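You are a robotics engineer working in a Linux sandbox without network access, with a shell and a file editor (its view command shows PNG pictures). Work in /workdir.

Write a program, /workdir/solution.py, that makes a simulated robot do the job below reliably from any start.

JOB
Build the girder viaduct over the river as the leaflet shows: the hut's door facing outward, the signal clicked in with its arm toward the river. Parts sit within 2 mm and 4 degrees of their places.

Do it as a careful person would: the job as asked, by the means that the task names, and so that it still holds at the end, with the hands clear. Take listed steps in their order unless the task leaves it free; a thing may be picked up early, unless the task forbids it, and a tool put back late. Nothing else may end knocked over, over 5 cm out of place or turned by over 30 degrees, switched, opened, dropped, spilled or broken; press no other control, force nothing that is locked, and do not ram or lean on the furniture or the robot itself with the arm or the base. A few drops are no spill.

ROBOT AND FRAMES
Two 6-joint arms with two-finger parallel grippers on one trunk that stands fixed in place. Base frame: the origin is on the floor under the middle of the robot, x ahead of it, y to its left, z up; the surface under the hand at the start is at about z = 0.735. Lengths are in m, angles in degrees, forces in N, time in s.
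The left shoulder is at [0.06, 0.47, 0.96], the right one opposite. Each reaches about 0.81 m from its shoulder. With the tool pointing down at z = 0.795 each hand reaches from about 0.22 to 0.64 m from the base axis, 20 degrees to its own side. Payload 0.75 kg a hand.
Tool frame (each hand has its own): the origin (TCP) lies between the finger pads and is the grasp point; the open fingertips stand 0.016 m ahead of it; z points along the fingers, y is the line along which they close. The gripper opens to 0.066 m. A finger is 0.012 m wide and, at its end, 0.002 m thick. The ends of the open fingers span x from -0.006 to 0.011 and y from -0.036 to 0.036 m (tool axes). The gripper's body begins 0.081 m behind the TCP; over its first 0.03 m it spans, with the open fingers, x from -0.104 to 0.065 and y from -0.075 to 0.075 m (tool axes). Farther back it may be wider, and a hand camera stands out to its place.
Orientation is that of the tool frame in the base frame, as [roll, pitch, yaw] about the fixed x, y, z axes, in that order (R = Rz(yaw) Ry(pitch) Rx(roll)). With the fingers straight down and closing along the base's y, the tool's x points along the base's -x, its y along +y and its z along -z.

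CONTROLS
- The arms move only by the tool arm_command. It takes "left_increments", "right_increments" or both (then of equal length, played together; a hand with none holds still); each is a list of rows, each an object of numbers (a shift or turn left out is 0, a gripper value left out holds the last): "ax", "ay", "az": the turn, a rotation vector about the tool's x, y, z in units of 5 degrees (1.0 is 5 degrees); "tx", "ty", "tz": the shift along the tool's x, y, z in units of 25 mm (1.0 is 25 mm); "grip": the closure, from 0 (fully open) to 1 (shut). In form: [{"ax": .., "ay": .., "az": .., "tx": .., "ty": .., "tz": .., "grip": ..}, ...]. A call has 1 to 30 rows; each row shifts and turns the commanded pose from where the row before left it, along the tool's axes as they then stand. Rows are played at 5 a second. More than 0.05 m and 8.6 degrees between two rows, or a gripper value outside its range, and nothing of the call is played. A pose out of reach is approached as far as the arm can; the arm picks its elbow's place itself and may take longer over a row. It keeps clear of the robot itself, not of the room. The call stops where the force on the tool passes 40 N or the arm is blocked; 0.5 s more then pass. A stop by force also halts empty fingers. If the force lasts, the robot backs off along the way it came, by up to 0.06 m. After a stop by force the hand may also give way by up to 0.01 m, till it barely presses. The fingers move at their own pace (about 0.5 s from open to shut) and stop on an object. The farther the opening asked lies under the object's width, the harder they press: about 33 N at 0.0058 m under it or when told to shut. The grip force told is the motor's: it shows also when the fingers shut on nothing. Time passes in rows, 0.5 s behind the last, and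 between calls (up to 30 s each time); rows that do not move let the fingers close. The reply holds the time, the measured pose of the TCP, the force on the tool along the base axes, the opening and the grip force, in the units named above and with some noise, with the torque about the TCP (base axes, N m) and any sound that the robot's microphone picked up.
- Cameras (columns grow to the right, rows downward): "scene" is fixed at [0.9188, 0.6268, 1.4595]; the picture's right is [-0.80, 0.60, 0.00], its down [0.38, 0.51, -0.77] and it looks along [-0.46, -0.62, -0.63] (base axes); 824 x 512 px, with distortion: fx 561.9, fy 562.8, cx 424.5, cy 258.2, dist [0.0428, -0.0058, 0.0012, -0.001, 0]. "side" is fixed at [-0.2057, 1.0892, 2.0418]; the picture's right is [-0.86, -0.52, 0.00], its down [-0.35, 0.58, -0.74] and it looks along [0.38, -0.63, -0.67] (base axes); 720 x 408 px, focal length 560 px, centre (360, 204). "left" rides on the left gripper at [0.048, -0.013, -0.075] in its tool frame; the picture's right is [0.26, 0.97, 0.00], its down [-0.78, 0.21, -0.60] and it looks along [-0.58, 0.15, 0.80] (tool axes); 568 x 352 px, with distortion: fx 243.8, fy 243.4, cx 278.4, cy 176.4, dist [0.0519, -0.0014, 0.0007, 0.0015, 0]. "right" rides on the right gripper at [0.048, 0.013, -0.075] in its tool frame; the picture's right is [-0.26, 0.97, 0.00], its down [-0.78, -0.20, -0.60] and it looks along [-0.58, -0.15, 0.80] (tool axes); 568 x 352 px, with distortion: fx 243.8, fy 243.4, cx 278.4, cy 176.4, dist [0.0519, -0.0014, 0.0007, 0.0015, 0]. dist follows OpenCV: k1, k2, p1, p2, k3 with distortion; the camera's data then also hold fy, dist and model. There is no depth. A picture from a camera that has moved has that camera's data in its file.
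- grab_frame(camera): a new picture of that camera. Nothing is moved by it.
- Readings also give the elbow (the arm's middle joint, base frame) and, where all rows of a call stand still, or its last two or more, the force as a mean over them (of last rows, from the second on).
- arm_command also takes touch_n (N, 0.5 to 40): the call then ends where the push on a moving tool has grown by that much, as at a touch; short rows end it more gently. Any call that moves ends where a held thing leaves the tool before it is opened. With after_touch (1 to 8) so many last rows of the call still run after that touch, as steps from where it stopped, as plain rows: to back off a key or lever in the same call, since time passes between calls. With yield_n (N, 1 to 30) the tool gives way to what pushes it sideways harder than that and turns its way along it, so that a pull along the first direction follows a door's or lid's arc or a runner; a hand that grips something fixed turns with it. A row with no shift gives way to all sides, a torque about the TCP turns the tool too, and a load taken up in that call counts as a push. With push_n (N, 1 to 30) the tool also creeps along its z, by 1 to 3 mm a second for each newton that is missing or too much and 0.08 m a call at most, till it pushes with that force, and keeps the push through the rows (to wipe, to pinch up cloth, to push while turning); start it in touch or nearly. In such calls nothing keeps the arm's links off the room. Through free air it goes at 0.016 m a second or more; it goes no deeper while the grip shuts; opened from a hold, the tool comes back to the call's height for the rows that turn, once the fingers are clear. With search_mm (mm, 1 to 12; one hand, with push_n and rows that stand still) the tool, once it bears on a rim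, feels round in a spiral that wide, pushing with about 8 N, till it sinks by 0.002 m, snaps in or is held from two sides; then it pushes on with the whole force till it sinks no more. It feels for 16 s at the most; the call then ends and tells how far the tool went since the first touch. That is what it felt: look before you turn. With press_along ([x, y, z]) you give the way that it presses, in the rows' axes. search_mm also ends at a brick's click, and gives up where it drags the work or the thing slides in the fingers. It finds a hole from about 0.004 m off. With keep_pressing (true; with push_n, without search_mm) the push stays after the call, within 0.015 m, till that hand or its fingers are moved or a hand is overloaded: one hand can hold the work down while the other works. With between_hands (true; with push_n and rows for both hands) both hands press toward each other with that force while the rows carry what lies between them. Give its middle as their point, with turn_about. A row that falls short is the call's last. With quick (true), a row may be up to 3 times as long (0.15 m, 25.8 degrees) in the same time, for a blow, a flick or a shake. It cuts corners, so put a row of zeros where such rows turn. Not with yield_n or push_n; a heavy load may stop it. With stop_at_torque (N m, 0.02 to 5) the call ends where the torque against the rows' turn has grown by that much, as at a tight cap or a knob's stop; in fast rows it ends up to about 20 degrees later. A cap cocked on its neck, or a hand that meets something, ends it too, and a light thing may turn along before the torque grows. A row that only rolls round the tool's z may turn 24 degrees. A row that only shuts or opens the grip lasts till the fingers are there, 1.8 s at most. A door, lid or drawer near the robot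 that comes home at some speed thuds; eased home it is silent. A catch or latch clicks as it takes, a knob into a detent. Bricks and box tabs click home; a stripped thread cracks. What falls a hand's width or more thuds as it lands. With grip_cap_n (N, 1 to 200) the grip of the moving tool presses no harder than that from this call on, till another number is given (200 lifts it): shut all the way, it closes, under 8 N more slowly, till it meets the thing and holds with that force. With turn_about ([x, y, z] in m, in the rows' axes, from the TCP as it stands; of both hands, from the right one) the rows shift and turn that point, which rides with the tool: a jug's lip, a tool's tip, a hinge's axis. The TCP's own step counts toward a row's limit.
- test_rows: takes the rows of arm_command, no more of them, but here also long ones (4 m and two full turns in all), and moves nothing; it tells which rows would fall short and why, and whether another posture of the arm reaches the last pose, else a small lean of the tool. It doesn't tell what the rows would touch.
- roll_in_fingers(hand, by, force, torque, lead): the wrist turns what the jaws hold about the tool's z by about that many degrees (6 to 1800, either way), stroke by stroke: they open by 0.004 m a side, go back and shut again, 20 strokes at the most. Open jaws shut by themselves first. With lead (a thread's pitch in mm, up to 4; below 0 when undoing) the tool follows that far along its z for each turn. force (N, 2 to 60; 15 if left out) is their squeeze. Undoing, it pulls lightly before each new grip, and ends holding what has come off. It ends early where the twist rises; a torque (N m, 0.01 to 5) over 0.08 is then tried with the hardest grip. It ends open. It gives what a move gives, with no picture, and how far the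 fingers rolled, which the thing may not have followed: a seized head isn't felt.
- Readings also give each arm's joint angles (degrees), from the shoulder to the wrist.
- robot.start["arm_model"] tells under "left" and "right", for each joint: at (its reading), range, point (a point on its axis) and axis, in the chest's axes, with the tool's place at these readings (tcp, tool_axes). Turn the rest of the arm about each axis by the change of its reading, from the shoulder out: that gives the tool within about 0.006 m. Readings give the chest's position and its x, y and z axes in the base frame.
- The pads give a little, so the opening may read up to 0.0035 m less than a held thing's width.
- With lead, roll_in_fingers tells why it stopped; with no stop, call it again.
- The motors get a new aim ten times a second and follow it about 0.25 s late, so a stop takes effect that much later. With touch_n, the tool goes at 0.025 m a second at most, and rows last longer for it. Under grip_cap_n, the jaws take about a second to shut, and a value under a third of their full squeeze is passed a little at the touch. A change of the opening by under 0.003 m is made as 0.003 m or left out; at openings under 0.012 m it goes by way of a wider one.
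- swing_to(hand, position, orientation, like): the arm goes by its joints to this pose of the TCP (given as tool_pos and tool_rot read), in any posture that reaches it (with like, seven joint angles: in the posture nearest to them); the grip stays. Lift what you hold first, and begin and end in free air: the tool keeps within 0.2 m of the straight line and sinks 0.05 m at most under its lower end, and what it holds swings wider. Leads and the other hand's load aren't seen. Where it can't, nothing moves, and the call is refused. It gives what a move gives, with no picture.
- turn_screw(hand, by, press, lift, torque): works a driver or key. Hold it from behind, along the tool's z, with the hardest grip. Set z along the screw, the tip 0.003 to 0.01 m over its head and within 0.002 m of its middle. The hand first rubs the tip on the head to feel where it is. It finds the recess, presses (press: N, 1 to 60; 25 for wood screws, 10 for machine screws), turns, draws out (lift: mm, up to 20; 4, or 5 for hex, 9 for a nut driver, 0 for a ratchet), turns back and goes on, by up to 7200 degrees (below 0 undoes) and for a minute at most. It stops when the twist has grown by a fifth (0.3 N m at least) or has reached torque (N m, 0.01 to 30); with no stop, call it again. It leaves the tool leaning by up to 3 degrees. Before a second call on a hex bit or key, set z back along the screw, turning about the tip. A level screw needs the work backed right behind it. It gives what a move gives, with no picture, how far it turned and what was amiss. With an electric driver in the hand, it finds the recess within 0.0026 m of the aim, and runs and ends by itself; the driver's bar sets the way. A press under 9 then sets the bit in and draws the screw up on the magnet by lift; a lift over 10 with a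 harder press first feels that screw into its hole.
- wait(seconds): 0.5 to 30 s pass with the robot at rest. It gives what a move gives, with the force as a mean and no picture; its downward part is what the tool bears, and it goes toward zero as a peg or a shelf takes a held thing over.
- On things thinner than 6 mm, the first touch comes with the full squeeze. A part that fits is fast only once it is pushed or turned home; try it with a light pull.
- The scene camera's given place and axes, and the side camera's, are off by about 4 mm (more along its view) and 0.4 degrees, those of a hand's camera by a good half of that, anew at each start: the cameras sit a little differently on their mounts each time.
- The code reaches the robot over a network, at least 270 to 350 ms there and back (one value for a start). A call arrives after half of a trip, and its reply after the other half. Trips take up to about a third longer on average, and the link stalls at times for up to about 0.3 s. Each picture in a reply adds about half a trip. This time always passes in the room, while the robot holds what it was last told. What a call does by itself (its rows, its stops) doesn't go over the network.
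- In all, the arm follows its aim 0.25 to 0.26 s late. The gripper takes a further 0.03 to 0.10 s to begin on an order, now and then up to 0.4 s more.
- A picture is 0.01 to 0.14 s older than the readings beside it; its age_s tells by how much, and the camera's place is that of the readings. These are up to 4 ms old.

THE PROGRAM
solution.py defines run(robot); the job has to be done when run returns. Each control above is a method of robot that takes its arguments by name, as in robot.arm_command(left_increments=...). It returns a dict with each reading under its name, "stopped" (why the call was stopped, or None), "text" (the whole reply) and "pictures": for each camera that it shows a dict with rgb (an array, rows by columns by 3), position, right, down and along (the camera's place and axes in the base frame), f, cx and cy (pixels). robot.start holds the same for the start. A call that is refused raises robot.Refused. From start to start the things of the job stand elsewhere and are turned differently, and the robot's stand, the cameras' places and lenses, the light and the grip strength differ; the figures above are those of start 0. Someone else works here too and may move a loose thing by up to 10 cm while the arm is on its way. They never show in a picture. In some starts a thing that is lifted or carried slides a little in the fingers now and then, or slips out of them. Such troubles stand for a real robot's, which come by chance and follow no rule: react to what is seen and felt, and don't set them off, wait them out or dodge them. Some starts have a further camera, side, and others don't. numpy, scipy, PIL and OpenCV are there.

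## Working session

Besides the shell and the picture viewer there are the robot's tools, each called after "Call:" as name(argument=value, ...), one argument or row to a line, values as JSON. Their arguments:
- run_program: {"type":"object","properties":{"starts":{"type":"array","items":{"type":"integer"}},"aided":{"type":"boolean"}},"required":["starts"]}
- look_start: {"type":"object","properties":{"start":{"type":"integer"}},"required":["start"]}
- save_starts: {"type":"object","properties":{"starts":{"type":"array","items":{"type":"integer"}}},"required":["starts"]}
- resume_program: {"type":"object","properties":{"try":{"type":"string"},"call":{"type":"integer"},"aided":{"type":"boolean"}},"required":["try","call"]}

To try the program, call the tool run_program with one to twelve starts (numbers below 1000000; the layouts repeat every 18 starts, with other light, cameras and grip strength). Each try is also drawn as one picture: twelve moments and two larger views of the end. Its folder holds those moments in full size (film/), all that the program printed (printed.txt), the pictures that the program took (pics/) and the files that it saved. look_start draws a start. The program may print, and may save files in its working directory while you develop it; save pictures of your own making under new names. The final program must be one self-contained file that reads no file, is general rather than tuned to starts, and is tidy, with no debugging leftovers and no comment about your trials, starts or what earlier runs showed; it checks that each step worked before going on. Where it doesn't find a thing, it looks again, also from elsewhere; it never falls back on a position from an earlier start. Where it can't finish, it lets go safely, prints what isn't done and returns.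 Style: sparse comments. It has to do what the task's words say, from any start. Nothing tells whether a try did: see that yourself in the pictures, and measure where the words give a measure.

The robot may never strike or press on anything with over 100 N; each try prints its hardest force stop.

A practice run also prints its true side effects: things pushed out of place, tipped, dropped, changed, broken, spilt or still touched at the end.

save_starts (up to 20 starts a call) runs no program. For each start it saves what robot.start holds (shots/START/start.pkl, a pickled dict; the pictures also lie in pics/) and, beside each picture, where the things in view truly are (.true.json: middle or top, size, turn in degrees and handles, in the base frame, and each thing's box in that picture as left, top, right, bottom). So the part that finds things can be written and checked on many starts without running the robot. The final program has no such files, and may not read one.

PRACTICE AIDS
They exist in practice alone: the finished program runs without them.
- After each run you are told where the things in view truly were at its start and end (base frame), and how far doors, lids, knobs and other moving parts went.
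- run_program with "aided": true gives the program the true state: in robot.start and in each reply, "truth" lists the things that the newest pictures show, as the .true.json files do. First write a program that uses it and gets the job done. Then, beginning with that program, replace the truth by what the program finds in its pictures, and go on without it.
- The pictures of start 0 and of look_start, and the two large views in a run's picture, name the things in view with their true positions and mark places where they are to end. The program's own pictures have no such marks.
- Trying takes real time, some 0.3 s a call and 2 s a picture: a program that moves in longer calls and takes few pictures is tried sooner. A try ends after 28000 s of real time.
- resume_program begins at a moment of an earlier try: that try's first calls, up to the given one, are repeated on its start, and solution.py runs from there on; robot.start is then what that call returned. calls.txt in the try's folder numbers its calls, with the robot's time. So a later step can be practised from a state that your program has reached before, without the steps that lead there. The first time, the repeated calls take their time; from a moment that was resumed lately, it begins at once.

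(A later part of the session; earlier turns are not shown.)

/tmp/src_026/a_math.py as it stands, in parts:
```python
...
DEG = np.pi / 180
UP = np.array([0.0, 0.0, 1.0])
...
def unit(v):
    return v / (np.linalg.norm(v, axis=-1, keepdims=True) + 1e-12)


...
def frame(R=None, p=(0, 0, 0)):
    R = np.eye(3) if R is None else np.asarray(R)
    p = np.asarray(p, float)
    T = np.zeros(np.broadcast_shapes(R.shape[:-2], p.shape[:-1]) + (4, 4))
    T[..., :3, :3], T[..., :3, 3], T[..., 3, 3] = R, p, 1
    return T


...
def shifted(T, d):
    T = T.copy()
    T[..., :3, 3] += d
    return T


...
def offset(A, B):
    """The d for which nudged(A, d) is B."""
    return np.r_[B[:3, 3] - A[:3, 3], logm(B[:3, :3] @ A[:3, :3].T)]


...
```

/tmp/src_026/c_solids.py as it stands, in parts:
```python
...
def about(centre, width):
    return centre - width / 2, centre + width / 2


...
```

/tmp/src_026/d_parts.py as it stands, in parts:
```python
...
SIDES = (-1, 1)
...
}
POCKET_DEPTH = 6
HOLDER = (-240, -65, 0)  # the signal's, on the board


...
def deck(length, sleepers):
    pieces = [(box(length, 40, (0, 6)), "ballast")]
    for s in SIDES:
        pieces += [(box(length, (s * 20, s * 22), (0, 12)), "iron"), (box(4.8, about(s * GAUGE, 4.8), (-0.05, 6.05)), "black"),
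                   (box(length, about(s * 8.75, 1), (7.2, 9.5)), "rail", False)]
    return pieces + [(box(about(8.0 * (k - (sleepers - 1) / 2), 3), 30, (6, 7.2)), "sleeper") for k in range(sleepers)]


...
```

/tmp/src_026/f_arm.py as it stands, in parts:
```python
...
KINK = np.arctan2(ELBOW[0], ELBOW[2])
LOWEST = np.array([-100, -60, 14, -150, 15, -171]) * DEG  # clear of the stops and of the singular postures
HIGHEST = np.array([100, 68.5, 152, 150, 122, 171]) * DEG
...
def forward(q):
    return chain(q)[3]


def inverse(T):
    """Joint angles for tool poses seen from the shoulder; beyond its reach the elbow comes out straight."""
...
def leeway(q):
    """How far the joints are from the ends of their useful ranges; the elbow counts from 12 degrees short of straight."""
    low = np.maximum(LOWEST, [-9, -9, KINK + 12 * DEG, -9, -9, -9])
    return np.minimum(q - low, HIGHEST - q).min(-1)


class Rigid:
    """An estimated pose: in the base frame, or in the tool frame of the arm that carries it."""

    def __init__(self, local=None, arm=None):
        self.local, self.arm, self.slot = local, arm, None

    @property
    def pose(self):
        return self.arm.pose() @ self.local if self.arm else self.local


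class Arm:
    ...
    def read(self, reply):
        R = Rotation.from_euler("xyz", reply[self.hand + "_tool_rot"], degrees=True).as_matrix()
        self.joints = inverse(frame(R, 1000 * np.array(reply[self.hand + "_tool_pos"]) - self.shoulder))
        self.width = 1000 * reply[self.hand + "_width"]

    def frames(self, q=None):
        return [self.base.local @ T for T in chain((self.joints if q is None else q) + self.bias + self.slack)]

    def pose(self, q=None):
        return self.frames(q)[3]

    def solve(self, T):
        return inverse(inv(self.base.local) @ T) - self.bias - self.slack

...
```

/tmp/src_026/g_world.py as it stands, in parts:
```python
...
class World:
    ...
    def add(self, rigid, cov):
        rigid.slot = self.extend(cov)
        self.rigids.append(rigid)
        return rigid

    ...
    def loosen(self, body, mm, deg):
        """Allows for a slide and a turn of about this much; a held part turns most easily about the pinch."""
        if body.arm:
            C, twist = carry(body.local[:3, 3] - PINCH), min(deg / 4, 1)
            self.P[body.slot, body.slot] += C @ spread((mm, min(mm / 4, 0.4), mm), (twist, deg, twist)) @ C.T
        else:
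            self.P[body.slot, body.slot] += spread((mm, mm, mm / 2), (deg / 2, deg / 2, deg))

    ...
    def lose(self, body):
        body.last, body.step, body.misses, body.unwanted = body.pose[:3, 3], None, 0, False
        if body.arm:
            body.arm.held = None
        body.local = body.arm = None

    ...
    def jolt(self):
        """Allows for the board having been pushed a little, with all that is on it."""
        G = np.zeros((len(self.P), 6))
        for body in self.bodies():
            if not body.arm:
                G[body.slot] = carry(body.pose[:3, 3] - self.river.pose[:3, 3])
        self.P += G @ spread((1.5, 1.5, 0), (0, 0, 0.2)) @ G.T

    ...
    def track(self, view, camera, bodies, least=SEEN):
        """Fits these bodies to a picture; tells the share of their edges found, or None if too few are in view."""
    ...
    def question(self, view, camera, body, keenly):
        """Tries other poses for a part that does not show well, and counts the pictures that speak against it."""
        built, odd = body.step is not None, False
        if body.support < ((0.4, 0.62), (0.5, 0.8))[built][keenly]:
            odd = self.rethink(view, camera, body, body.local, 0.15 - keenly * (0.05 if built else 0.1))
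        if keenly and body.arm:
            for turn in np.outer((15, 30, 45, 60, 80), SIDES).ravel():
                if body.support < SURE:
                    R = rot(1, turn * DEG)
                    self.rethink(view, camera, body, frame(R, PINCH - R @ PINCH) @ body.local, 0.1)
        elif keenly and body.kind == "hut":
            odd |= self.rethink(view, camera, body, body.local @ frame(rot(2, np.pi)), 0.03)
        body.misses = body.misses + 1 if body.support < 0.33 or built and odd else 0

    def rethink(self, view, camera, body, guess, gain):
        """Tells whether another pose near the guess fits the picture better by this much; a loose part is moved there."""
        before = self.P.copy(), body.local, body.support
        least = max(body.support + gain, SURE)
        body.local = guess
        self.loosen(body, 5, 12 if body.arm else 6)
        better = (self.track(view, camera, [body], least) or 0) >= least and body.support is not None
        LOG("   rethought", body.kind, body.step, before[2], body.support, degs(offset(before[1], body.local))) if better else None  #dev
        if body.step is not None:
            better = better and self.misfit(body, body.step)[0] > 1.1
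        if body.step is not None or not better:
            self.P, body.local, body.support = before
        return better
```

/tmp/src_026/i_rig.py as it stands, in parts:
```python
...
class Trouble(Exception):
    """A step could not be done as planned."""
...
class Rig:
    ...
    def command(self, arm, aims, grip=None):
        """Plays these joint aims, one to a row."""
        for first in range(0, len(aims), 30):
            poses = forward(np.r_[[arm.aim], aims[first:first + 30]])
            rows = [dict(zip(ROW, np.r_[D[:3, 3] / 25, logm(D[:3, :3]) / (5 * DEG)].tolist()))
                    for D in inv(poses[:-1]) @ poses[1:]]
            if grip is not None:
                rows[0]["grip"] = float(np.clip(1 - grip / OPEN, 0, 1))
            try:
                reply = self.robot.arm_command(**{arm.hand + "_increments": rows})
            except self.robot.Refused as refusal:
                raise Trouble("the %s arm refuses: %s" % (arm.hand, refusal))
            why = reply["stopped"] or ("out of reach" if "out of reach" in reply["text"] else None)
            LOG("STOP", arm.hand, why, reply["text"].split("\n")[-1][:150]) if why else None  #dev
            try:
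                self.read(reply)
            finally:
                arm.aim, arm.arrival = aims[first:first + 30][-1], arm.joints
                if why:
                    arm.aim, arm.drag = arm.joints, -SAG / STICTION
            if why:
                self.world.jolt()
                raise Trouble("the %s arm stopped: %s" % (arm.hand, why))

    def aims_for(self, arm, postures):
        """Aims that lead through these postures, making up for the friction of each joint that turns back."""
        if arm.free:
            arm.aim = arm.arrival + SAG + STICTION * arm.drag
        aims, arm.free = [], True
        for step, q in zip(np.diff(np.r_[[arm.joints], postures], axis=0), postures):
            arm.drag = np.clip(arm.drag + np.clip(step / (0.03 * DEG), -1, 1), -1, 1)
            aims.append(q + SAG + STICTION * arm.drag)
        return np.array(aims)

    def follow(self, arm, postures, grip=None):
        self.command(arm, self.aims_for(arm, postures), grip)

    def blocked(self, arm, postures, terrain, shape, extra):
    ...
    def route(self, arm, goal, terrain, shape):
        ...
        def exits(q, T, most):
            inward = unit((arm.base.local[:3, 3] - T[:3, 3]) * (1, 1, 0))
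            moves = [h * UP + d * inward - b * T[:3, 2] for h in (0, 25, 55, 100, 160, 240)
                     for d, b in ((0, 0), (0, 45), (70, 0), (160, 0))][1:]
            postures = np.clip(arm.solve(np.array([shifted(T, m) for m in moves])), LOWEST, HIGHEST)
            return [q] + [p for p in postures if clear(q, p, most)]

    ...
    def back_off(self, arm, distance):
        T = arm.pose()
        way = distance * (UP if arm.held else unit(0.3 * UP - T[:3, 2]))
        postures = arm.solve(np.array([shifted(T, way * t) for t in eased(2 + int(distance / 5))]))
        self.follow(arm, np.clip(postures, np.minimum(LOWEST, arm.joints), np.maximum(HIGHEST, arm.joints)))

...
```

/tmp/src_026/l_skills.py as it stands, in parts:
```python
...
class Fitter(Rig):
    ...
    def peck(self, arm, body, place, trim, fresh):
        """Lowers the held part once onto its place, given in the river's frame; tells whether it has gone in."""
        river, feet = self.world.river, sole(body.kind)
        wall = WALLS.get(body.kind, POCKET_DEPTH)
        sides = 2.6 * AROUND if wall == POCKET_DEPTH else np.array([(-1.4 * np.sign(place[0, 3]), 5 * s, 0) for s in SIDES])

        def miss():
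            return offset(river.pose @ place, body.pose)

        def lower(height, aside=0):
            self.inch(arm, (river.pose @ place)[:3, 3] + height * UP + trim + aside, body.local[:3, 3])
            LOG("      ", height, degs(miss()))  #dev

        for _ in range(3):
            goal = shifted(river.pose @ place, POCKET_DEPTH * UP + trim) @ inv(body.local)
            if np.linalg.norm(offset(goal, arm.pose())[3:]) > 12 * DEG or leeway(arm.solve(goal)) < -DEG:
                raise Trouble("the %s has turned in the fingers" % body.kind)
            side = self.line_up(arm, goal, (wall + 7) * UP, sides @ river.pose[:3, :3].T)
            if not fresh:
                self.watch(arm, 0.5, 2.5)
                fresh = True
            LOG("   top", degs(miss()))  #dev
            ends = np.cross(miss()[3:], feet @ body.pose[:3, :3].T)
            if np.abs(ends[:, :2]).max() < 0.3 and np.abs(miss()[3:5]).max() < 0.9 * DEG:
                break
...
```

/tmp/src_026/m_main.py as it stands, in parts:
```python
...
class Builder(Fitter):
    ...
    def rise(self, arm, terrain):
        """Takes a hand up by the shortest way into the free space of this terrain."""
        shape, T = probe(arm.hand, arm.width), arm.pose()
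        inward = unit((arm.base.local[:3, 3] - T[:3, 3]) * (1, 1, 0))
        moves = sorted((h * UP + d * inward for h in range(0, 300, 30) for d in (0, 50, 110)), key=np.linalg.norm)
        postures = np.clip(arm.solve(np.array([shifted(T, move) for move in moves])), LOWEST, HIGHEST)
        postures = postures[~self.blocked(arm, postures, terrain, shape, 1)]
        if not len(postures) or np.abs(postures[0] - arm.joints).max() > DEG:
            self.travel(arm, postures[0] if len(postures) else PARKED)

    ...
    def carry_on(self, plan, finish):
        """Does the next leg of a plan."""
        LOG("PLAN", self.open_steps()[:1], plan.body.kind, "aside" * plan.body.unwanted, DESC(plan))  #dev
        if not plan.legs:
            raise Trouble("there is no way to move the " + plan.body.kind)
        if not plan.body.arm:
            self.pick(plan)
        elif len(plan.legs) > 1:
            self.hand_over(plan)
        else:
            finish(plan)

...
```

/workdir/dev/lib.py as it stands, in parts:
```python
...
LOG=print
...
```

```bash
cd /workdir && cat > /tmp/e1.py <<'EOF'
import sys
sys.path.insert(0,"dev"); from ed import sub
sub("f_arm.py","LOWEST = np.array([-100, -60, 14, -150, 15, -171])","LOWEST = np.array([-100, -60, 23, -150, 15, -171])")
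sub("f_arm.py",'''    """How far the joints are from the ends of their useful ranges; the elbow counts from 12 degrees short of straight."""
    low = np.maximum(LOWEST, [-9, -9, KINK + 12 * DEG, -9, -9, -9])
    return np.minimum(q - low, HIGHEST - q).min(-1)''','''    """How far the joints are from the ends of their useful ranges."""
    return np.minimum(q - LOWEST, HIGHEST - q).min(-1)''')
sub("f_arm.py",'''        self.width = 1000 * reply[self.hand + "_width"]
''','''        self.width = 1000 * reply[self.hand + "_width"]
        self.flipped = np.abs(reply[self.hand + "_joint angles"] - self.readings(self.joints))[[3, 5]].max() > 4

    def readings(self, q):
        """A posture in the robot's own terms."""
        side = -1 if self.hand == "left" else 1
        return np.insert(q * (side, 1, 1, side, 1, side), 2, 0) / DEG
''')
sub("i_rig.py",'''        """Plays these joint aims, one to a row."""
''','''        """Plays these joint aims, one to a row."""
        aims[:, 2] = np.maximum(aims[:, 2], LOWEST[2] - 2 * DEG)
''')
sub("i_rig.py",'''            if why:
                self.world.jolt()
                raise Trouble("the %s arm stopped: %s" % (arm.hand, why))
''','''            if why:
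                self.world.jolt()
                if arm.flipped:
                    self.fold(arm)
                raise Trouble("the %s arm stopped: %s" % (arm.hand, why))

    def fold(self, arm):
        """Brings an elbow or wrist that has gone past straight back to its usual side."""
        T = forward(arm.joints)
        q = np.clip(inverse(shifted(T, 45 * UP - 30 * unit(T[:3, 3] * (1, 1, 0)))), LOWEST + 8 * DEG, HIGHEST)
        T = forward(q)
        self.read(self.robot.swing_to(
            hand=arm.hand, position=((T[:3, 3] + arm.shoulder) / 1000).tolist(), like=arm.readings(q).tolist(),
            orientation=Rotation.from_matrix(T[:3, :3]).as_euler("xyz", degrees=True).tolist()))
        arm.aim, arm.arrival = q, arm.joints
''')
EOF
python /tmp/e1.py; cat dev/hooks.py; ls runs 2>/dev/null | tail -30; ls; cat dev/pk.py
```

```text
import pickle, time, traceback, io, copy
np.set_printoptions(suppress=True, precision=1, linewidth=200)
FITS = []; SPENT = {}
TAPE, RECS, T0 = [], [], [time.time(), 0.0]
def degs(d): return " ".join("%.1f" % x for x in np.r_[d[:3], d[3:] / DEG])
def DESC(p):
    out = ['%s w%.0f c%s' % (a.hand[0], p.widths[k], np.round(apply(p.poses[k], PINCH[None])[0]).astype(int).tolist()) for a, k, _ in p.legs]
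    if p.legs:
        a, k, _ = p.legs[-1]; T = p.end @ p.poses[k]
        out.append('lean %.0f tilt %.0f lee %.0f elb %.0f gap %.0f' % (np.linalg.norm(offset(p.end, p.goal)[3:]) / DEG, np.arccos(-T[2, 2]) / DEG, leeway(a.solve(T)) / DEG, a.solve(T)[2] / DEG, p.gap))
    return ' > '.join(out) + ' cost %.1f' % p.cost
def LOG(*a):
    with open("log.txt", "a") as f:
        print("%4d %5.0f %4.0f" % (len(TAPE), T0[1], time.time() - T0[0]), *[round(float(x), 2) if isinstance(x, (float, np.floating)) else x for x in a], file=f)
def REC(*a): RECS.append(copy.deepcopy(a))
class Pk(pickle.Pickler):
    def persistent_id(self, o):
        if isinstance(o, Model):
            for k, m in list(MODELS.items()) + [(("F", s), m) for s, m in FINGERS.items()] + [(("P", s), m) for s, m in PALMS.items()] + [(("U", 0), UPPER_ARM), (("L", 0), FOREARM)]:
                if m is o: return ("model", k)
        if isinstance(o, type) and globals().get(o.__name__) is o and o.__module__ == Model.__module__: return ("class", o.__name__)
        if isinstance(o, Proxy): return ("none", 0)
    def reducer_override(self, o):
        if isinstance(o, View):
            d = dict(o.__dict__, distances=None, maps={}); d["rgb"] = o.rgb.astype(np.float16)
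            return (object.__new__, (View,), d)
        return NotImplemented
def DUMP(name, o):
    with open(name + ".pkl", "wb") as f: Pk(f).dump(o)
    LOG("dumped", name)
class Proxy:
    def __init__(s, robot): s._r = robot; s.start = robot.start; s.Refused = robot.Refused
    def __getattr__(s, name):
        f = getattr(s._r, name)
        def call(**k):
            if time.time() - T0[0] > LIMIT[0]: raise SystemError("dev time limit")
            t = time.time(); r = f(**k); t = time.time() - t; T0[1] = r.get("clock", T0[1])
            with open("tape.bin", "ab") as o: pickle.dump((name, k, r, t), o)
            TAPE.append((name, k, {a: b for a, b in r.items() if a != "pictures"})); SPENT[name] = SPENT.get(name, 0) + t; return r
        return call
class Unpk(pickle.Unpickler):
    def persistent_load(self, p):
        if p[0] == "none": return None
        if p[0] == "class": return globals()[p[1]]
        k = p[1]
        return MODELS[k] if isinstance(k, str) else {"F": FINGERS, "P": PALMS, "U": [UPPER_ARM], "L": [FOREARM]}[k[0]][k[1]]
def LOAD(f, robot):
    rig = Unpk(open("/workdir/runs/" + f + ".pkl", "rb")).load(); rig.robot = robot
    for v in getattr(rig, "lenses", {}).values(): v.rgb = v.rgb.astype(np.float32)
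    if not hasattr(rig, "lenses"):
        st = pickle.load(open("/workdir/shots/%d/start.pkl" % (int(f.split("/")[0].split("start")[1]) % 18), "rb"))
        rig.lenses = {h: View(st["pictures"][h]) for h in HANDS}; rig.spotter, rig.snapped, rig.clock, rig.fixtures = None, False, 0, rig.clutter
        for a in rig.arms.values(): a.dip = 0
        for b in rig.world.parts: b.unwanted, b.excused = False, 0
    return rig
def wrapped(inner):
    def run(robot):
        T0[0] = time.time(); TAPE.clear(); RECS.clear()
        try: inner(Proxy(robot))
        except Exception:
            LOG(traceback.format_exc()); print(traceback.format_exc()[-350:])
        finally:
            LOG("end, MB", __import__("resource").getrusage(0).ru_maxrss // 1024, "cpu", time.process_time(), {k: int(v) for k, v in SPENT.items()}); pickle.dump((robot.start, TAPE), open("tape.pkl", "wb")); pickle.dump(RECS, open("recs.pkl", "wb"))
    return run
def SHOW(w, v):
    im = (255 * (cv2.resize(v.rgb, None, fx=2, fy=2, interpolation=cv2.INTER_CUBIC).clip(0, 255) / 255) ** .75).astype(np.uint8)
    for _, e, _ in w.sight(v, v.camera, w.bodies()):
        for q, c in zip(e.pixel, e.measure(2.5).match(np.zeros(len(e)), .8)[0]):
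            cv2.circle(im, tuple(((q + .5) * 8 - 2).astype(int)), 4, (255, 0, 255) if c > .4 else (0, 255, 255), -1, cv2.LINE_AA, 2)
    cv2.imwrite("o%04d.jpg" % len(TAPE), im[..., ::-1], [1, 88])
def TRUE(w, body):
    T = [t for t in TAPE[-1][2].get("truth", []) if t["name"].split()[-1] == body.kind.split()[-1]]
    c = apply(body.pose, body.model.middle[None])[0]
    if T:
        t = min(T, key=lambda t: np.linalg.norm(np.array(t["centre"]) * 1000 - c))
        LOG("   true", t["centre"], t["yaw"], t["tilt"], "est", c, np.arctan2(body.pose[1, 0], body.pose[0, 0]) / DEG, np.arccos(min(1, body.pose[2, 2])) / DEG)

import fcntl, ctypes, gc
def gated(inner):
    def search(self, centre=None, *a):
        f = None
        while f is None and centre is None:
            for k in range(3):
                g = open("/tmp/gate%d" % k, "w")
                try: fcntl.flock(g, fcntl.LOCK_EX | fcntl.LOCK_NB); f = g; break
                except OSError: g.close()
            else: __import__("select").select([], [], [], 2)
        try: return inner(self, centre, *a)
        finally:
            FITS[:] = []; gc.collect(); ctypes.CDLL("libc.so.6").malloc_trim(0)
            if f: f.close()
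    return search
Builder.search = gated(Builder.search)
LIMIT = [6000]
023_start1
023_start11
023_start12
023_start2
023_start4
023_start5
023_start6
023_start7
023_start9
024_start18
024_start21
024_start26
024_start28
024_start29
024_start31
024_start32
024_start33
024_start34
024_start35
025_start31
026_start36
026_start37
026_start38
026_start40
026_start41
026_start42
026_start43
026_start45
026_start47
026_start48
dev
exp
pics
runs
shots
solution.py
src
start0
import sys,re
# pk.py run a b : one line per peck
d,a,b=sys.argv[1],int(sys.argv[2]),int(sys.argv[3]); line=''
for l in open('/workdir/runs/%s/log.txt'%d):
    p=l.split(None,3)
    if len(p)<4 or not p[0].isdigit() or not a<=int(p[0])<=b: continue
    t=p[3].strip(); w=t.split()
    if w[0]=='top':
        if 'P[' in line or 'L[' in line: print(line); line=''
        line+=' %s T[%s]'%(p[0],' '.join(w[4:7]))
    elif w[0]=='proud': line+=' P[%s| %s]'%(w[1],' '.join(w[2:]))
    elif w[0] in('8.5',): line+=' L[%s]'%' '.join(w[1:3])
    elif w[0]=='2.5': line+=' (%s)'%' '.join(w[1:4])
    elif w[0]=='look' or w[0][0].isdigit(): pass
    else:
        if line: print(line); line=''
        print(p[0],t[:150])
print(line)
```

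```bash
cd /workdir && cat > /tmp/e2.py <<'EOF'
import sys
sys.path.insert(0,"dev"); from ed import sub
sub("f_arm.py",'''class Rigid:
''','''def bent(q, least=LOWEST[2]):
    """These postures, drawn in toward the shoulder where the elbow is straighter than this."""
    return q + np.maximum(least - q[..., 2:3], 0) * (0, -0.5, 1, 0, -0.5, 0)


def limited(q):
    return np.clip(bent(q), LOWEST, HIGHEST)


class Rigid:
''')
sub("i_rig.py",'''        aims[:, 2] = np.maximum(aims[:, 2], LOWEST[2] - 2 * DEG)
''','''        aims = bent(aims, LOWEST[2] - 2 * DEG)
''')
sub("i_rig.py","q = np.clip(inverse(shifted(T, 45 * UP - 30 * unit(T[:3, 3] * (1, 1, 0)))), LOWEST + 8 * DEG, HIGHEST)",
"q = limited(inverse(shifted(T, 45 * UP - 30 * unit(T[:3, 3] * (1, 1, 0)))))")
sub("i_rig.py","postures = np.clip(arm.solve(np.array([shifted(T, m) for m in moves])), LOWEST, HIGHEST)","postures = limited(arm.solve(np.array([shifted(T, m) for m in moves])))")
sub("i_rig.py","self.follow(arm, np.clip(postures, np.minimum(LOWEST, arm.joints), np.maximum(HIGHEST, arm.joints)))",
"self.follow(arm, np.clip(bent(postures), np.minimum(LOWEST, arm.joints), np.maximum(HIGHEST, arm.joints)))")
sub("m_main.py","postures = np.clip(arm.solve(np.array([shifted(T, move) for move in moves])), LOWEST, HIGHEST)","postures = limited(arm.solve(np.array([shifted(T, move) for move in moves])))")
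sub("l_skills.py",'''            if np.linalg.norm(offset(goal, arm.pose())[3:]) > 12 * DEG or leeway(arm.solve(goal)) < -DEG:
''','''            room = leeway(arm.solve(np.array([goal, shifted(goal, (wall + 14) * UP)]))).min()
            if np.linalg.norm(offset(goal, arm.pose())[3:]) > 12 * DEG or room < -DEG:
''')
sub("l_skills.py","np.array([(-1.4 * np.sign(place[0, 3]), 5 * s, 0) for s in SIDES])","np.array([(-0.073 * (wall + 7) * np.sign(place[0, 3]), 5 * s, 0) for s in SIDES])")
EOF
python /tmp/e2.py; grep -n "LOWEST" src/*.py; grep -n "rethought\|TROUBLE\|PLAN" runs/026_start47/log.txt | tail -32 | cut -c1-200
```

```text
src/f_arm.py:8:LOWEST = np.array([-100, -60, 23, -150, 15, -171]) * DEG  # clear of the stops and of the singular postures
src/f_arm.py:48:    return np.minimum(q - LOWEST, HIGHEST - q).min(-1)
src/f_arm.py:51:def bent(q, least=LOWEST[2]):
src/f_arm.py:57:    return np.clip(bent(q), LOWEST, HIGHEST)
src/i_rig.py:63:        aims = bent(aims, LOWEST[2] - 2 * DEG)
src/i_rig.py:163:        self.follow(arm, np.clip(bent(postures), np.minimum(LOWEST, arm.joints), np.maximum(HIGHEST, arm.joints)))
296: 485  1102 1629 PLAN [9] short girder  r w7 c[-11, 0, 10] > l w8 c[11, 0, 11] > lean 8 tilt 41 lee 11 elb 50 gap 7 cost 18.0
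301: 505  1147 1672 PLAN [9] short girder  l w7 c[11, 0, 10] > lean 12 tilt 36 lee 13 elb 50 gap 7 cost 5.9
322: 537  1201 1733    rethought short girder None 0.38 0.67 -2.3 -0.3 -0.1 0.5 -7.4 1.6
352: 571  1253 1816 PLAN [10] long deck  l w44 c[0, 0, 6] > lean 0 tilt 40 lee 14 elb 50 gap 7 cost 0.8
353: 576  1272 1830    rethought short girder 9 0.42 0.57 -13.1 -2.1 5.2 -0.2 -1.7 -0.9
356: 584  1285 1846    rethought short deck None 0.15 0.67 0.5 3.6 -8.2 0.3 -2.3 0.9
358: 584  1285 1847 PLAN [10] long deck  l w43 c[0, 0, 5] > lean 0 tilt 40 lee 14 elb 51 gap 7 cost 0.4
380: 610  1337 1921 PLAN [11] short deck  r w44 c[22, 0, 5] > l w44 c[0, 0, 6] > lean 0 tilt 60 lee 15 elb 65 gap 7 cost 13.9
382: 616  1361 1939 TROUBLE the short deck is not where it was
389: 634  1416 1987 PLAN [11] short deck  r w44 c[11, 0, 5] > l w44 c[-11, 0, 6] > lean 0 tilt 50 lee 18 elb 65 gap 7 cost 13.5
393: 645  1443 2015 PLAN [11] short deck  r w43 c[11, 0, 4] > l w44 c[-11, 0, 6] > lean 0 tilt 50 lee 18 elb 65 gap 7 cost 13.0
398: 666  1498 2071 PLAN [11] short deck  l w43 c[-10, 0, 3] > lean 0 tilt 50 lee 18 elb 64 gap 7 cost 1.1
417: 687  1530 2109 PLAN [12] short deck aside  cost inf
418: 687  1530 2109 TROUBLE there is no way to move the short deck
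419: 687  1530 2110 PLAN [12] short deck aside  cost inf
420: 687  1530 2110 TROUBLE there is no way to move the short deck
421: 687  1530 2110 PLAN [12] short deck aside  cost inf
422: 687  1530 2110 TROUBLE there is no way to move the short deck
423: 687  1530 2111 PLAN [12] short deck aside  cost inf
424: 687  1530 2111 TROUBLE there is no way to move the short deck
425: 687  1530 2112 PLAN [12] short deck aside  cost inf
426: 687  1530 2112 TROUBLE there is no way to move the short deck
427: 687  1530 2112 PLAN [12] short deck aside  cost inf
428: 687  1530 2112 TROUBLE there is no way to move the short deck
429: 687  1530 2113 PLAN [12] short deck aside  cost inf
430: 687  1530 2113 TROUBLE there is no way to move the short deck
431: 687  1530 2114 PLAN [12] short deck aside  cost inf
432: 687  1530 2114 TROUBLE there is no way to move the short deck
433: 687  1530 2114 PLAN [12] short deck aside  cost inf
434: 687  1530 2114 TROUBLE there is no way to move the short deck
435: 687  1530 2115 PLAN [12] short deck aside  cost inf
436: 687  1530 2115 TROUBLE there is no way to move the short deck
```

```bash
cd /workdir && cat > /tmp/e3.py <<'EOF'
import sys
sys.path.insert(0,"dev"); from ed import sub
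sub("g_world.py",'''            odd = self.rethink(view, camera, body, body.local, 0.15 - keenly * (0.05 if built else 0.1))
''','''            odd = self.rethink(view, camera, body, body.local, 0.15 - keenly * (0.05 if built else 0.1), keenly)
''')
sub("g_world.py",'''        body.misses = body.misses + 1 if body.support < 0.33 or built and odd else 0

    def rethink(self, view, camera, body, guess, gain):
        """Tells whether another pose near the guess fits the picture better by this much; a loose part is moved there."""
''','''        if keenly and not built and "deck" in body.kind:
            self.count_sleepers(view, camera, body)
        body.misses = body.misses + 1 if body.support < 0.33 or odd and (built or not keenly) else 0

    def count_sleepers(self, view, camera, body):
        """Shifts a deck along itself if its pattern has been matched one sleeper off."""
        support, shares = body.support, []
        guesses = body.local @ frame(None, np.outer((0, -PITCH, PITCH), (1, 0, 0)))
        for body.local in guesses:
            shares.append(self.track(view, camera, [body], np.inf) or 0)
        k = np.argmax(np.add(shares, (0.004, 0, 0)))
        body.local, body.support = guesses[k], shares[k] if k else support
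        if k:
            LOG("   sleepers", shares)  #dev
            self.loosen(body, 0.5, 0.5)

    def rethink(self, view, camera, body, guess, gain, adopt=True):
        """Tells whether another pose near the guess fits the picture better by this much; a loose part may adopt it."""
''')
sub("g_world.py","        if body.step is not None or not better:\n","        if body.step is not None or not (better and adopt):\n")
sub("d_parts.py","about(8.0 * (k - (sleepers - 1) / 2), 3)","about(PITCH * (k - (sleepers - 1) / 2), 3)")
sub("d_parts.py","POCKET_DEPTH = 6\n","POCKET_DEPTH = 6\nPITCH = 8.0  # of the sleepers\n")
sub("m_main.py",'''        if not plan.legs:
            raise Trouble("there is no way to move the " + plan.body.kind)
''','''        if not plan.legs:
            if not plan.body.arm:
                self.world.lose(plan.body)
            raise Trouble("there is no way to move the " + plan.body.kind)
''')
EOF
python /tmp/e3.py; cat src/a_math.py | sed -n 1,91p; cat dev/replay.py; python dev/pk.py 026_start36 560 1400 | cut -c1-220 | head -90
```

```text
"""Builds the girder viaduct. Lengths are in mm and angles in radians, unless a name says otherwise."""
import itertools

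import cv2
import numpy as np
from scipy.optimize import linprog, nnls
from scipy.spatial import ConvexHull
from scipy.spatial.transform import Rotation

DEG = np.pi / 180
UP = np.array([0.0, 0.0, 1.0])
HANDS = ("left", "right")


# ---------------------------------------------------------------- rigid motions

def unit(v):
    return v / (np.linalg.norm(v, axis=-1, keepdims=True) + 1e-12)


def rot(axis, angle):
    """Rotation matrices about the x (0), y (1) or z (2) axis."""
    angle = np.asarray(angle, float)
    R = np.zeros(angle.shape + (3, 3))
    i, j = (axis + 1) % 3, (axis + 2) % 3
    R[..., axis, axis] = 1
    R[..., i, i] = R[..., j, j] = np.cos(angle)
    R[..., j, i] = np.sin(angle)
    R[..., i, j] = -R[..., j, i]
    return R


def expm(w):
    return Rotation.from_rotvec(w).as_matrix()


def logm(R):
    return Rotation.from_matrix(R).as_rotvec()


def frame(R=None, p=(0, 0, 0)):
    R = np.eye(3) if R is None else np.asarray(R)
    p = np.asarray(p, float)
    T = np.zeros(np.broadcast_shapes(R.shape[:-2], p.shape[:-1]) + (4, 4))
    T[..., :3, :3], T[..., :3, 3], T[..., 3, 3] = R, p, 1
    return T


def inv(T):
    R = np.swapaxes(T[..., :3, :3], -1, -2)
    return frame(R, -(R @ T[..., :3, 3:])[..., 0])


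def apply(T, points):
    return points @ np.swapaxes(T[..., :3, :3], -1, -2) + T[..., None, :3, 3]


def shifted(T, d):
    T = T.copy()
    T[..., :3, 3] += d
    return T


def nudged(T, d):
    """T shifted by d[:3] and turned about its own origin by d[3:], both in the outer frame."""
    return frame(expm(d[3:]) @ T[:3, :3], T[:3, 3] + d[:3])


def offset(A, B):
    """The d for which nudged(A, d) is B."""
    return np.r_[B[:3, 3] - A[:3, 3], logm(B[:3, :3] @ A[:3, :3].T)]


def carry(r):
    """Turns a nudge at one point into the same motion at a point r further on."""
    A = np.eye(6)
    A[:3, 3:] = np.cross(np.eye(3), r).T
    return A


def twice(R):
    return np.kron(np.eye(2), R)


def spread(mm, deg):
    return np.diag(np.r_[np.broadcast_to(mm, 3), np.broadcast_to(deg, 3) * DEG] ** 2)


def squared(R):
    u, _, v = np.linalg.svd(R)
    return u @ v
# replay.py RUN CHECKPOINT : the builder from a checkpoint on, fed with the tape (valid while it decides the same)
exec(open('/workdir/dev/lib.py').read())
import faulthandler,traceback; faulthandler.enable()
class End(BaseException): pass
class Tape:
    class Refused(Exception): pass
    def __init__(s,run,n,upto=10**9):
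        s.f=open(D+f'runs/{run}/tape.bin','rb'); s.n=n; s.upto=upto
        for _ in range(n): pickle.load(s.f)
    def __getattr__(s,name):
        def call(**k):
            if s.n>=s.upto: raise End('upto')
            try: n,kk,r,_=pickle.load(s.f)
            except EOFError: raise End('tape over')
            s.n+=1
            if n!=name or (n=='arm_command' and list(k)!=list(kk)): raise End('diverged at %d: %s vs %s'%(s.n,name,n))
            return r
        return call
def DESC(p):
    out = ['%s w%.0f c%s' % (a.hand[0], p.widths[k], np.round(apply(p.poses[k], PINCH[None])[0]).astype(int).tolist()) for a, k, _ in p.legs]
    if p.legs:
        a, k, _ = p.legs[-1]; T = p.end @ p.poses[k]
        out.append('lean %.0f tilt %.0f lee %.0f elb %.0f gap %.0f' % (np.linalg.norm(offset(p.end, p.goal)[3:]) / DEG, np.arccos(-T[2, 2]) / DEG, leeway(a.solve(T)) / DEG, a.solve(T)[2] / DEG, p.gap))
    return ' > '.join(out) + ' cost %.1f' % p.cost
def resume(run,cp,upto=10**9,quiet=False):
    global LOG
    n=[int(l.split()[0]) for l in open(D+f'runs/{run}/log.txt') if l.strip().endswith('dumped '+cp)][-1]
    rig=load(D+f'runs/{run}/{cp}.pkl'); rig.robot=Tape(run,n,upto); thaw(rig.lenses.values())
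    LOG=(lambda *a:None) if quiet else lambda *a:print(rig.robot.n,*[round(float(x),2) if isinstance(x,(float,np.floating)) else x for x in a])
    try: rig.build()
    except End as e: print('END',e)
    return rig
if __name__=='__main__':
    rig=resume(sys.argv[1],sys.argv[2],int(sys.argv[3]) if len(sys.argv)>3 else 10**9)
    print('MB',__import__("resource").getrusage(0).ru_maxrss//1024)
 560 T[-0.2 0.1 -0.1] L[-1.4 -0.2] (-0.1 -1.1 1.6) P[2.56| -0.0 -1.1 1.8 -1.0 0.0 -0.1]
572 IN short girder after 2 trim [-0.2 -0.1  0. ]
576 verified short girder 1
576 misfit 0.1 -0.0 0.2 -0.5 -0.4 0.1
576 dumped s9
576 PLAN [9] short girder  r w8 c[0, 0, 11] > lean 4 tilt 20 lee 15 elb 49 gap 7 cost 14.9
585 shut 6.7 8 [-0.9  0.1 -0.1] 36.0
588 PLAN [9] short girder  r w7 c[0, 0, 11] > lean 4 tilt 20 lee 15 elb 49 gap 7 cost 2.5
 593 T[0.2 -0.5 0.0] L[-1.3 -0.6] (-0.1 -1.0 1.2) P[2.44| -0.3 -0.6 1.6 -1.1 -0.5 -0.1]
605 IN short girder after 1 trim [-0.2 -0.1  0. ]
609 verified short girder 1
609 misfit -0.1 -0.1 0.0 -0.1 -0.4 -0.0
609 dumped s10
609 PLAN [10] long deck  l w44 c[0, 0, 5] > r w44 c[-24, 0, 6] > lean 3 tilt 50 lee 7 elb 41 gap 7 cost 21.3
614 TROUBLE the long deck is not where it was
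634 search [440.6 239.5 744.1] 0.7 missing [] []
634 PLAN [10] long deck  l w44 c[12, 0, 6] > r w44 c[-36, 0, 6] > lean 3 tilt 50 lee 8 elb 45 gap 7 cost 23.1
645 shut 42.9 44 [ 0.1  0.  -1. ] 36.0
648 PLAN [10] long deck  l w43 c[13, 0, 6] > r w44 c[-24, 0, 6] > lean 3 tilt 50 lee 7 elb 41 gap 7 cost 22.5
662 shut 42.9 44.0 [0.1 0.6 0.4] 62.0
668 suspect long girder 4 0
675 verified long girder 2
675 PLAN [10] long deck  r w43 c[-24, 0, 6] > lean 3 tilt 50 lee 7 elb 41 gap 7 cost 8.7
 681 T[0.5 -0.5 -0.5] 682 T[-0.2 0.1 0.2] L[-1.0 0.5] (-1.0 -0.6 1.4) P[1.88| -0.4 -0.6 1.2 -0.5 0.3 0.2]
689 IN long deck after 1 trim [-0.2 -0.1  0. ]
693 verified long deck 1
693 misfit -0.7 -0.4 0.2 -0.1 0.1 0.2
693 dumped s11
693 PLAN [11] short deck  r w44 c[22, 0, 5] > l w44 c[-11, 0, 6] > lean 6 tilt 50 lee 5 elb 39 gap 7 cost 26.5
702 shut 42.9 44 [-0.1  0.1  0.3] 36.0
705 PLAN [11] short deck  r w43 c[22, 0, 5] > l w44 c[-11, 0, 6] > lean 6 tilt 50 lee 5 elb 39 gap 7 cost 25.5
720 shut 42.9 44.0 [0.8 0.5 0.1] 62.0
726 PLAN [11] short deck  l w43 c[-12, 0, 6] > lean 6 tilt 50 lee 5 elb 38 gap 7 cost 14.3
 730 T[0.0 0.2 -0.2] L[-0.0 -0.1] (-0.5 -0.2 5.7)
 744 T[0.1 0.5 -0.0] L[0.1 -0.2] (-0.8 -0.3 4.5) P[4.88| -0.7 -0.3 4.7 0.0 0.3 -0.1]
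 766 T[-0.1 -0.9 0.3] L[0.1 -0.4]
 785 T[-0.2 -0.4 0.0] L[1.0 -0.3] (0.1 -0.3 7.6)
 805 T[-0.3 -0.2 0.1] L[0.3 -0.4] (-0.4 -0.3 6.5)
 825 T[-0.3 -0.6 -0.0] L[0.4 -0.2]
 844 T[-0.3 -0.5 -0.2] L[-0.7 -0.5] (-0.3 -0.7 7.5)
 864 T[-0.3 -0.8 -0.2] L[0.2 0.3] (0.3 -0.2 6.8)
 884 T[-0.3 -0.4 -0.0] L[0.5 -1.0] (-1.8 -0.1 3.0) P[4.22| -1.9 -0.2 3.8 -0.2 -0.7 -0.5] P[5.19| -1.9 -0.3 4.7 -0.3 -0.7 -0.3]
 913 T[-0.0 -0.5 0.3] L[1.1 -0.3]
 931 T[-0.3 -0.5 -0.1] L[0.8 0.1] (-0.6 0.3 4.6) P[5.59| -0.5 -0.1 5.0 -0.3 -0.9 -0.1]
 955 T[-0.4 -0.6 0.0] L[1.2 -0.5] (0.7 -0.9 9.7)
 975 T[-0.5 -0.6 -0.1] L[0.4 -0.3] (-0.6 -0.5 4.0) P[4.63| -0.8 -0.3 4.0 -0.3 -1.0 -0.0] P[4.82| -1.0 -0.4 4.0 -0.5 -1.1 -0.2] P[4.77| -0.9 -0.5 3.9 -0.5 -1.3 -0.1]
 1009 T[-0.4 -0.6 -0.1]
1011 TROUBLE the short deck does not go in
1011 suspect short girder 7 0
1018 verified short girder 2
1018 suspect short girder 6 0
1024 verified short girder 2
1024 PLAN [11] short deck  l w43 c[-11, 0, 6] > lean 6 tilt 51 lee 5 elb 39 gap 7 cost 28.6
 1030 T[-0.1 0.2 0.0] L[0.1 -0.2] (-0.3 -0.3 6.1)
 1044 T[0.1 0.8 0.2] L[-0.1 0.5] (-0.7 0.3 4.3) P[4.89| -0.6 0.2 4.5 0.1 0.8 0.0] P[5.38| -0.7 -0.1 5.2 -0.0 0.5 -0.0]
 1068 T[-0.1 -0.5 0.0] L[1.5 -0.5] (-0.9 -0.4 4.4) P[5.24| -1.1 -0.4 4.7 -0.1 -1.0 -0.1]
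 1092 T[-0.2 -0.5 0.3] L[1.9 -0.9]
 1110 T[-0.5 -0.7 -0.2] L[0.3 -0.2]
 1129 T[-0.3 -0.5 0.0] L[2.2 -0.5]
 1147 T[-0.4 -0.3 0.0] L[0.5 0.3]
 1166 T[-0.1 -0.4 0.1] 1179 T[-0.3 -0.5 -0.2] L[0.4 -1.1] (-0.6 -0.1 4.5) P[5.73| -0.5 -0.7 5.4 -0.1 -0.7 0.1]
1203 rethought short deck None 0.5 0.78 1.7 -0.4 1.0 -0.1 0.3 -0.1
 1203 T[0.1 -0.7 0.2]
1214 rethought abutment 2 0.49 0.75 0.3 3.1 2.0 -0.6 -1.6 -0.6
 1216 T[-1.4 0.4 -0.3] 1217 T[-0.1 -0.2 -0.0] L[1.1 -0.7] (-0.5 0.2 4.4) P[4.58| -0.4 -0.2 4.2 -0.0 -0.9 -0.1] P[5.25| -0.3 -0.4 4.8 -0.2 -1.0 -0.1]
 1246 T[-0.0 -0.3 -0.4] 1252 T[-0.2 -0.0 0.4] 1253 T[0.1 0.0 -0.2] L[0.7 0.3] (-0.8 0.6 3.6) P[3.83| -0.8 0.5 3.5 0.0 -0.8 -0.3] P[4.52| -0.9 0.2 4.2 0.0 -0.8 -0.3] P[5.23| -0.7 -0.0 4.7 -0.2 -0.9 -0.4]
 1287 T[0.2 -0.1 -0.3]
1289 TROUBLE the short deck does not go in
1289 suspect short girder 7 0
1292 rethought short deck None 0.34 0.81 1.7 0.3 0.1 -0.6 3.9 -0.3
1295 verified short girder 2
1295 suspect short girder 6 0
1302 rethought short girder 8 0.13 0.57 18.8 12.6 0.9 9.1 12.6 -2.7
1302 verified short girder 2
1302 PLAN [11] short deck  l w43 c[-11, 0, 7] > r w44 c[22, 0, 5] > l w44 c[0, 0, 6] > lean 6 tilt 50 lee 3 elb 36 gap 7 cost 43.3
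1317 shut 42.9 44.0 [0.3 0.  0.1] 36.0
1323 PLAN [11] short deck  r w43 c[21, 0, 6] > l w44 c[0, 0, 6] > lean 6 tilt 50 lee 3 elb 36 gap 7 cost 31.8
1336 shut 42.9 44.0 [0.1 0.2 0.7] 49.0
1342 PLAN [11] short deck  l w43 c[0, 0, 7] > lean 6 tilt 50 lee 3 elb 35 gap 7 cost 22.1
 1346 T[0.2 0.7 0.2] L[0.0 -0.6] (-1.0 -0.5 5.0)
 1360 T[0.1 0.7 0.2] L[1.2 -1.0] (-1.2 -0.2 3.6) P[4.77| -1.1 -0.4 4.2 0.4 0.5 0.1] P[5.06| -1.0 -0.5 4.7 0.3 0.4 0.0]
 1384 T[-0.1 -0.6 -0.0] L[0.2 -0.3]
```

```bash
cd /workdir && python dev/pk.py 026_start36 1380 2400 | cut -c1-220 | head -60; sed -n '/^ 975/,/^1009/p' runs/026_start36/log.txt | cut -c1-150
```

```text
 1384 T[-0.1 -0.6 -0.0] L[0.2 -0.3]
 1403 T[-0.1 -0.6 0.0] L[0.1 -1.0] (-0.7 -0.9 5.0)
 1423 T[-0.3 -0.6 -0.0] L[0.5 -0.3] (-0.5 -0.3 6.6)
 1443 T[-0.3 -0.5 -0.1] L[0.6 -0.4]
 1462 T[-0.3 -0.7 0.0] L[1.2 -0.3]
 1481 T[-0.3 -0.4 -0.2] L[1.6 -0.2]
 1499 T[-0.5 -0.2 0.0] L[1.0 -0.9]
 1518 T[-0.4 -0.5 0.1] L[1.1 -1.3] (0.3 -1.0 7.0)
 1538 T[-0.3 -0.4 -0.1] L[0.4 -0.0] (-0.7 -0.1 5.5)
 1558 T[-0.3 -0.3 -0.0] L[0.3 -0.7]
 1576 T[-0.3 -0.4 -0.0] 1583 T[-0.1 -0.5 0.0] L[1.0 -0.3]
1597 TROUBLE the short deck does not go in
1597 suspect short girder 7 0
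1603 verified short girder 2
1603 suspect short girder 6 0
1609 verified short girder 2
1609 PLAN [11] short deck aside l w43 c[0, 0, 7] > r w44 c[22, 0, 6] > lean 0 tilt 20 lee 22 elb 85 gap 7 cost 13.8
1623 shut 42.9 44.0 [ 0.2 -0.1 -0. ] 36.0
1629 PLAN [11] short deck aside r w43 c[22, 0, 7] > lean 0 tilt 20 lee 25 elb 83 gap 7 cost 0.1
1638 suspect short girder 8 0
1649 verified short girder 2
1649 PLAN [11] short deck  r w44 c[-11, 0, 6] > l w44 c[11, 0, 6] > lean 6 tilt 50 lee 5 elb 38 gap 7 cost 26.4
1658 shut 42.9 44 [ 0.3 -0.7 -0. ] 36.0
1661 PLAN [11] short deck  r w43 c[-11, 0, 5] > l w44 c[11, 0, 6] > lean 6 tilt 50 lee 5 elb 38 gap 7 cost 26.4
1677 shut 42.9 44.0 [ 0.4  0.4 -0.5] 62.0
1682 PLAN [11] short deck  l w43 c[11, 0, 4] > lean 6 tilt 50 lee 5 elb 38 gap 7 cost 14.5
 1686 T[0.3 0.5 0.1] 1692 T[0.1 0.6 0.2] L[0.3 0.0]
 1709 T[-0.6 -0.7 -0.0] L[2.0 -1.0] (-1.2 0.2 3.9) P[5.35| -1.3 -0.1 4.4 -0.7 -0.9 -0.2]
 1733 T[-0.6 -1.0 0.0] 1734 T[0.1 0.3 0.3] L[0.8 -0.4] (-0.8 0.1 5.4)
 1754 T[0.3 0.1 0.1] L[-0.1 -0.2] (-0.7 -0.1 4.5) P[5.02| -1.0 -0.1 4.7 0.3 0.1 -0.0]
 1778 T[0.4 -0.3 0.5] 1779 T[-0.0 0.5 0.1] L[1.1 -0.1]
1798 rethought low pier 1 0.45 0.62 -2.4 2.9 -1.6 8.2 5.8 -10.2
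 1798 T[0.1 0.3 -0.5] 1799 T[-0.1 -0.1 0.2] 1805 T[-0.4 -0.2 0.2] L[0.4 -0.5] (0.8 -0.9 8.1)
 1825 T[0.1 0.2 0.3] L[0.3 -0.4] (0.2 -0.6 7.5)
 1845 T[-0.0 0.1 0.4] 1846 T[0.1 -0.3 0.0]
1854 rethought low pier 1 0.45 0.6 -2.1 0.6 -1.2 6.0 5.0 -12.7
 L[1.6 -0.5] (-0.9 -0.1 4.6) P[5.42| -1.0 -0.2 5.3 0.1 -0.3 -0.1]
 1870 T[0.1 -0.2 -0.1]
1878 rethought low pier 1 0.45 0.61 1.7 -0.9 0.2 4.7 1.3 -13.8
 L[0.2 -0.2]
1883 rethought low pier 1 0.46 0.61 1.1 -5.3 -0.5 2.3 1.4 -17.4
 (0.9 -0.5 8.9) 1890 T[0.1 -0.4 -0.3] L[1.9 -0.7] (-1.1 0.1 2.5) P[3.06| -1.1 -0.0 2.9 -0.0 -0.5 -0.5]
1909 IN short deck after 12 trim [0.4 0.1 0. ]
1915 verified short deck 1
1915 misfit 0.4 -0.1 0.1 -0.3 -0.1 -0.5
1915 dumped s12
1915 PLAN [12] short deck  r w44 c[-22, 0, 6] > lean 0 tilt 30 lee 14 elb 47 gap 7 cost 10.5
1925 shut 43.4 44 [ 0.1 -0.8 -1.1] 36.0
1928 PLAN [12] short deck  r w43 c[-23, 0, 7] > lean 3 tilt 30 lee 11 elb 41 gap 7 cost 7.2
 1933 T[0.6 -0.3 0.4] 1934 T[-0.1 -0.2 -0.0] L[0.1 0.5] (0.7 -0.2 5.7)
 1948 T[0.0 -0.1 -0.2] L[-0.2 0.3] (0.6 0.4 4.5) P[4.44| 0.9 0.3 4.4 0.0 -0.0 0.2] P[3.95| 1.6 0.1 3.9 0.1 -0.1 0.2] P[1.99| 1.9 0.5 1.7 0.3 0.1 0.2]
1967 IN short deck after 2 trim [-0.3 -0.1  0. ]
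1971 verified short deck 1
1971 misfit -0.4 0.2 0.3 0.4 -0.1 0.3
1971 dumped s13
1971 PLAN [13] hut  l w20 c[-7, 0, 21] > r w20 c[7, 0, 10] > l w30 c[0, 0, 21] > lean 0 tilt 40 lee 21 elb 74 gap 7 cost 32.8
1982 shut 20.3 20 [-0.2 -0.   0.3] 36.0
1985 PLAN [13] hut  l w20 c[-8, 0, 21] > r w20 c[7, 0, 10] > l w30 c[0, 0, 21] > lean 0 tilt 20 lee 14 elb 53 gap 7 cost 27.0
1998 shut 18.9 20.0 [ 0.  -0.6  0.5] 36.0
2004 PLAN [13] hut  r w19 c[7, 0, 11] > l w30 c[0, 0, 21] > lean 6 tilt 12 lee 10 elb 44 gap 7 cost 22.7
 975  1979 2360 look right 0.72 short deck 0.76 moved -0.0 0.0 0.1 0.0 0.0 -0.0 
 975  1979 2360    top 6.7 -1.1 32.1 -0.5 -0.6 -0.1
 976  1982 2361        20.5 3.8 0.0 19.4 -0.2 -0.4 0.0
 977  1982 2362        17.5 3.5 -0.7 18.7 -0.2 -0.5 0.0
 978  1984 2363        14.5 1.6 -0.2 13.5 -0.1 -0.3 -0.0
 979  1985 2364        11.5 1.5 -0.6 12.7 -0.1 -0.5 -0.1
 981  1986 2367 look left 0.75 short deck 0.74 moved 0.0 0.0 -0.0 -0.1 -0.0 -0.0 
 983  1988 2369 look right 0.73 short deck 0.78 moved -0.0 0.0 0.0 -0.0 -0.0 0.0 
 984  1990 2371        8.5 0.4 -0.3 10.9 -0.2 -0.8 -0.0
 986  1992 2373 look left 0.75 short deck 0.74 moved -0.0 -0.0 0.0 0.0 -0.0 0.0 
 988  1994 2376 look right 0.73 short deck 0.78 moved -0.1 0.0 0.2 -0.0 -0.0 0.1 
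 989  1996 2377        6 0.9 -0.7 9.1 -0.3 -1.1 -0.0
 990  1997 2379        2.5 -0.6 -0.5 4.0 -0.5 -1.2 -0.0
 992  1999 2384 look left 0.76 short deck 0.75 moved 0.1 0.1 -0.1 0.1 0.1 -0.3 
 994  2001 2389 look right 0.73 short deck 0.76 moved 0.0 -0.0 -0.0 0.0 0.0 0.1 
 994  2001 2389    proud 4.63 -0.8 -0.3 4.0 -0.3 -1.0 -0.0
 995  2003 2392        1 -0.8 -0.3 4.0 -0.4 -1.1 -0.1
 997  2004 2396 look left 0.76 short deck 0.76 moved -0.2 0.0 0.1 0.1 -0.2 -0.0 
 999  2007 2401 look right 0.73 short deck 0.76 moved 0.1 -0.1 -0.1 -0.0 0.0 0.1 
 999  2007 2401    proud 4.82 -1.0 -0.4 4.0 -0.5 -1.1 -0.2
1000  2009 2404        0 -0.8 -0.4 4.0 -0.5 -1.2 -0.2
1002  2010 2408 look left 0.76 short deck 0.75 moved -0.0 0.1 0.1 -0.1 0.0 -0.1 
1004  2013 2413 look right 0.73 short deck 0.77 moved 0.1 -0.0 -0.1 -0.0 0.0 0.1 
1004  2013 2413    proud 4.77 -0.9 -0.5 3.9 -0.5 -1.3 -0.1
1007  2019 2420 look left 0.77 short deck 0.75 moved 0.1 -0.0 -0.2 -0.1 0.0 -0.1 
1009  2021 2423 look right 0.73 short deck 0.77 moved 0.0 -0.0 0.0 0.0 0.0 0.1 
```

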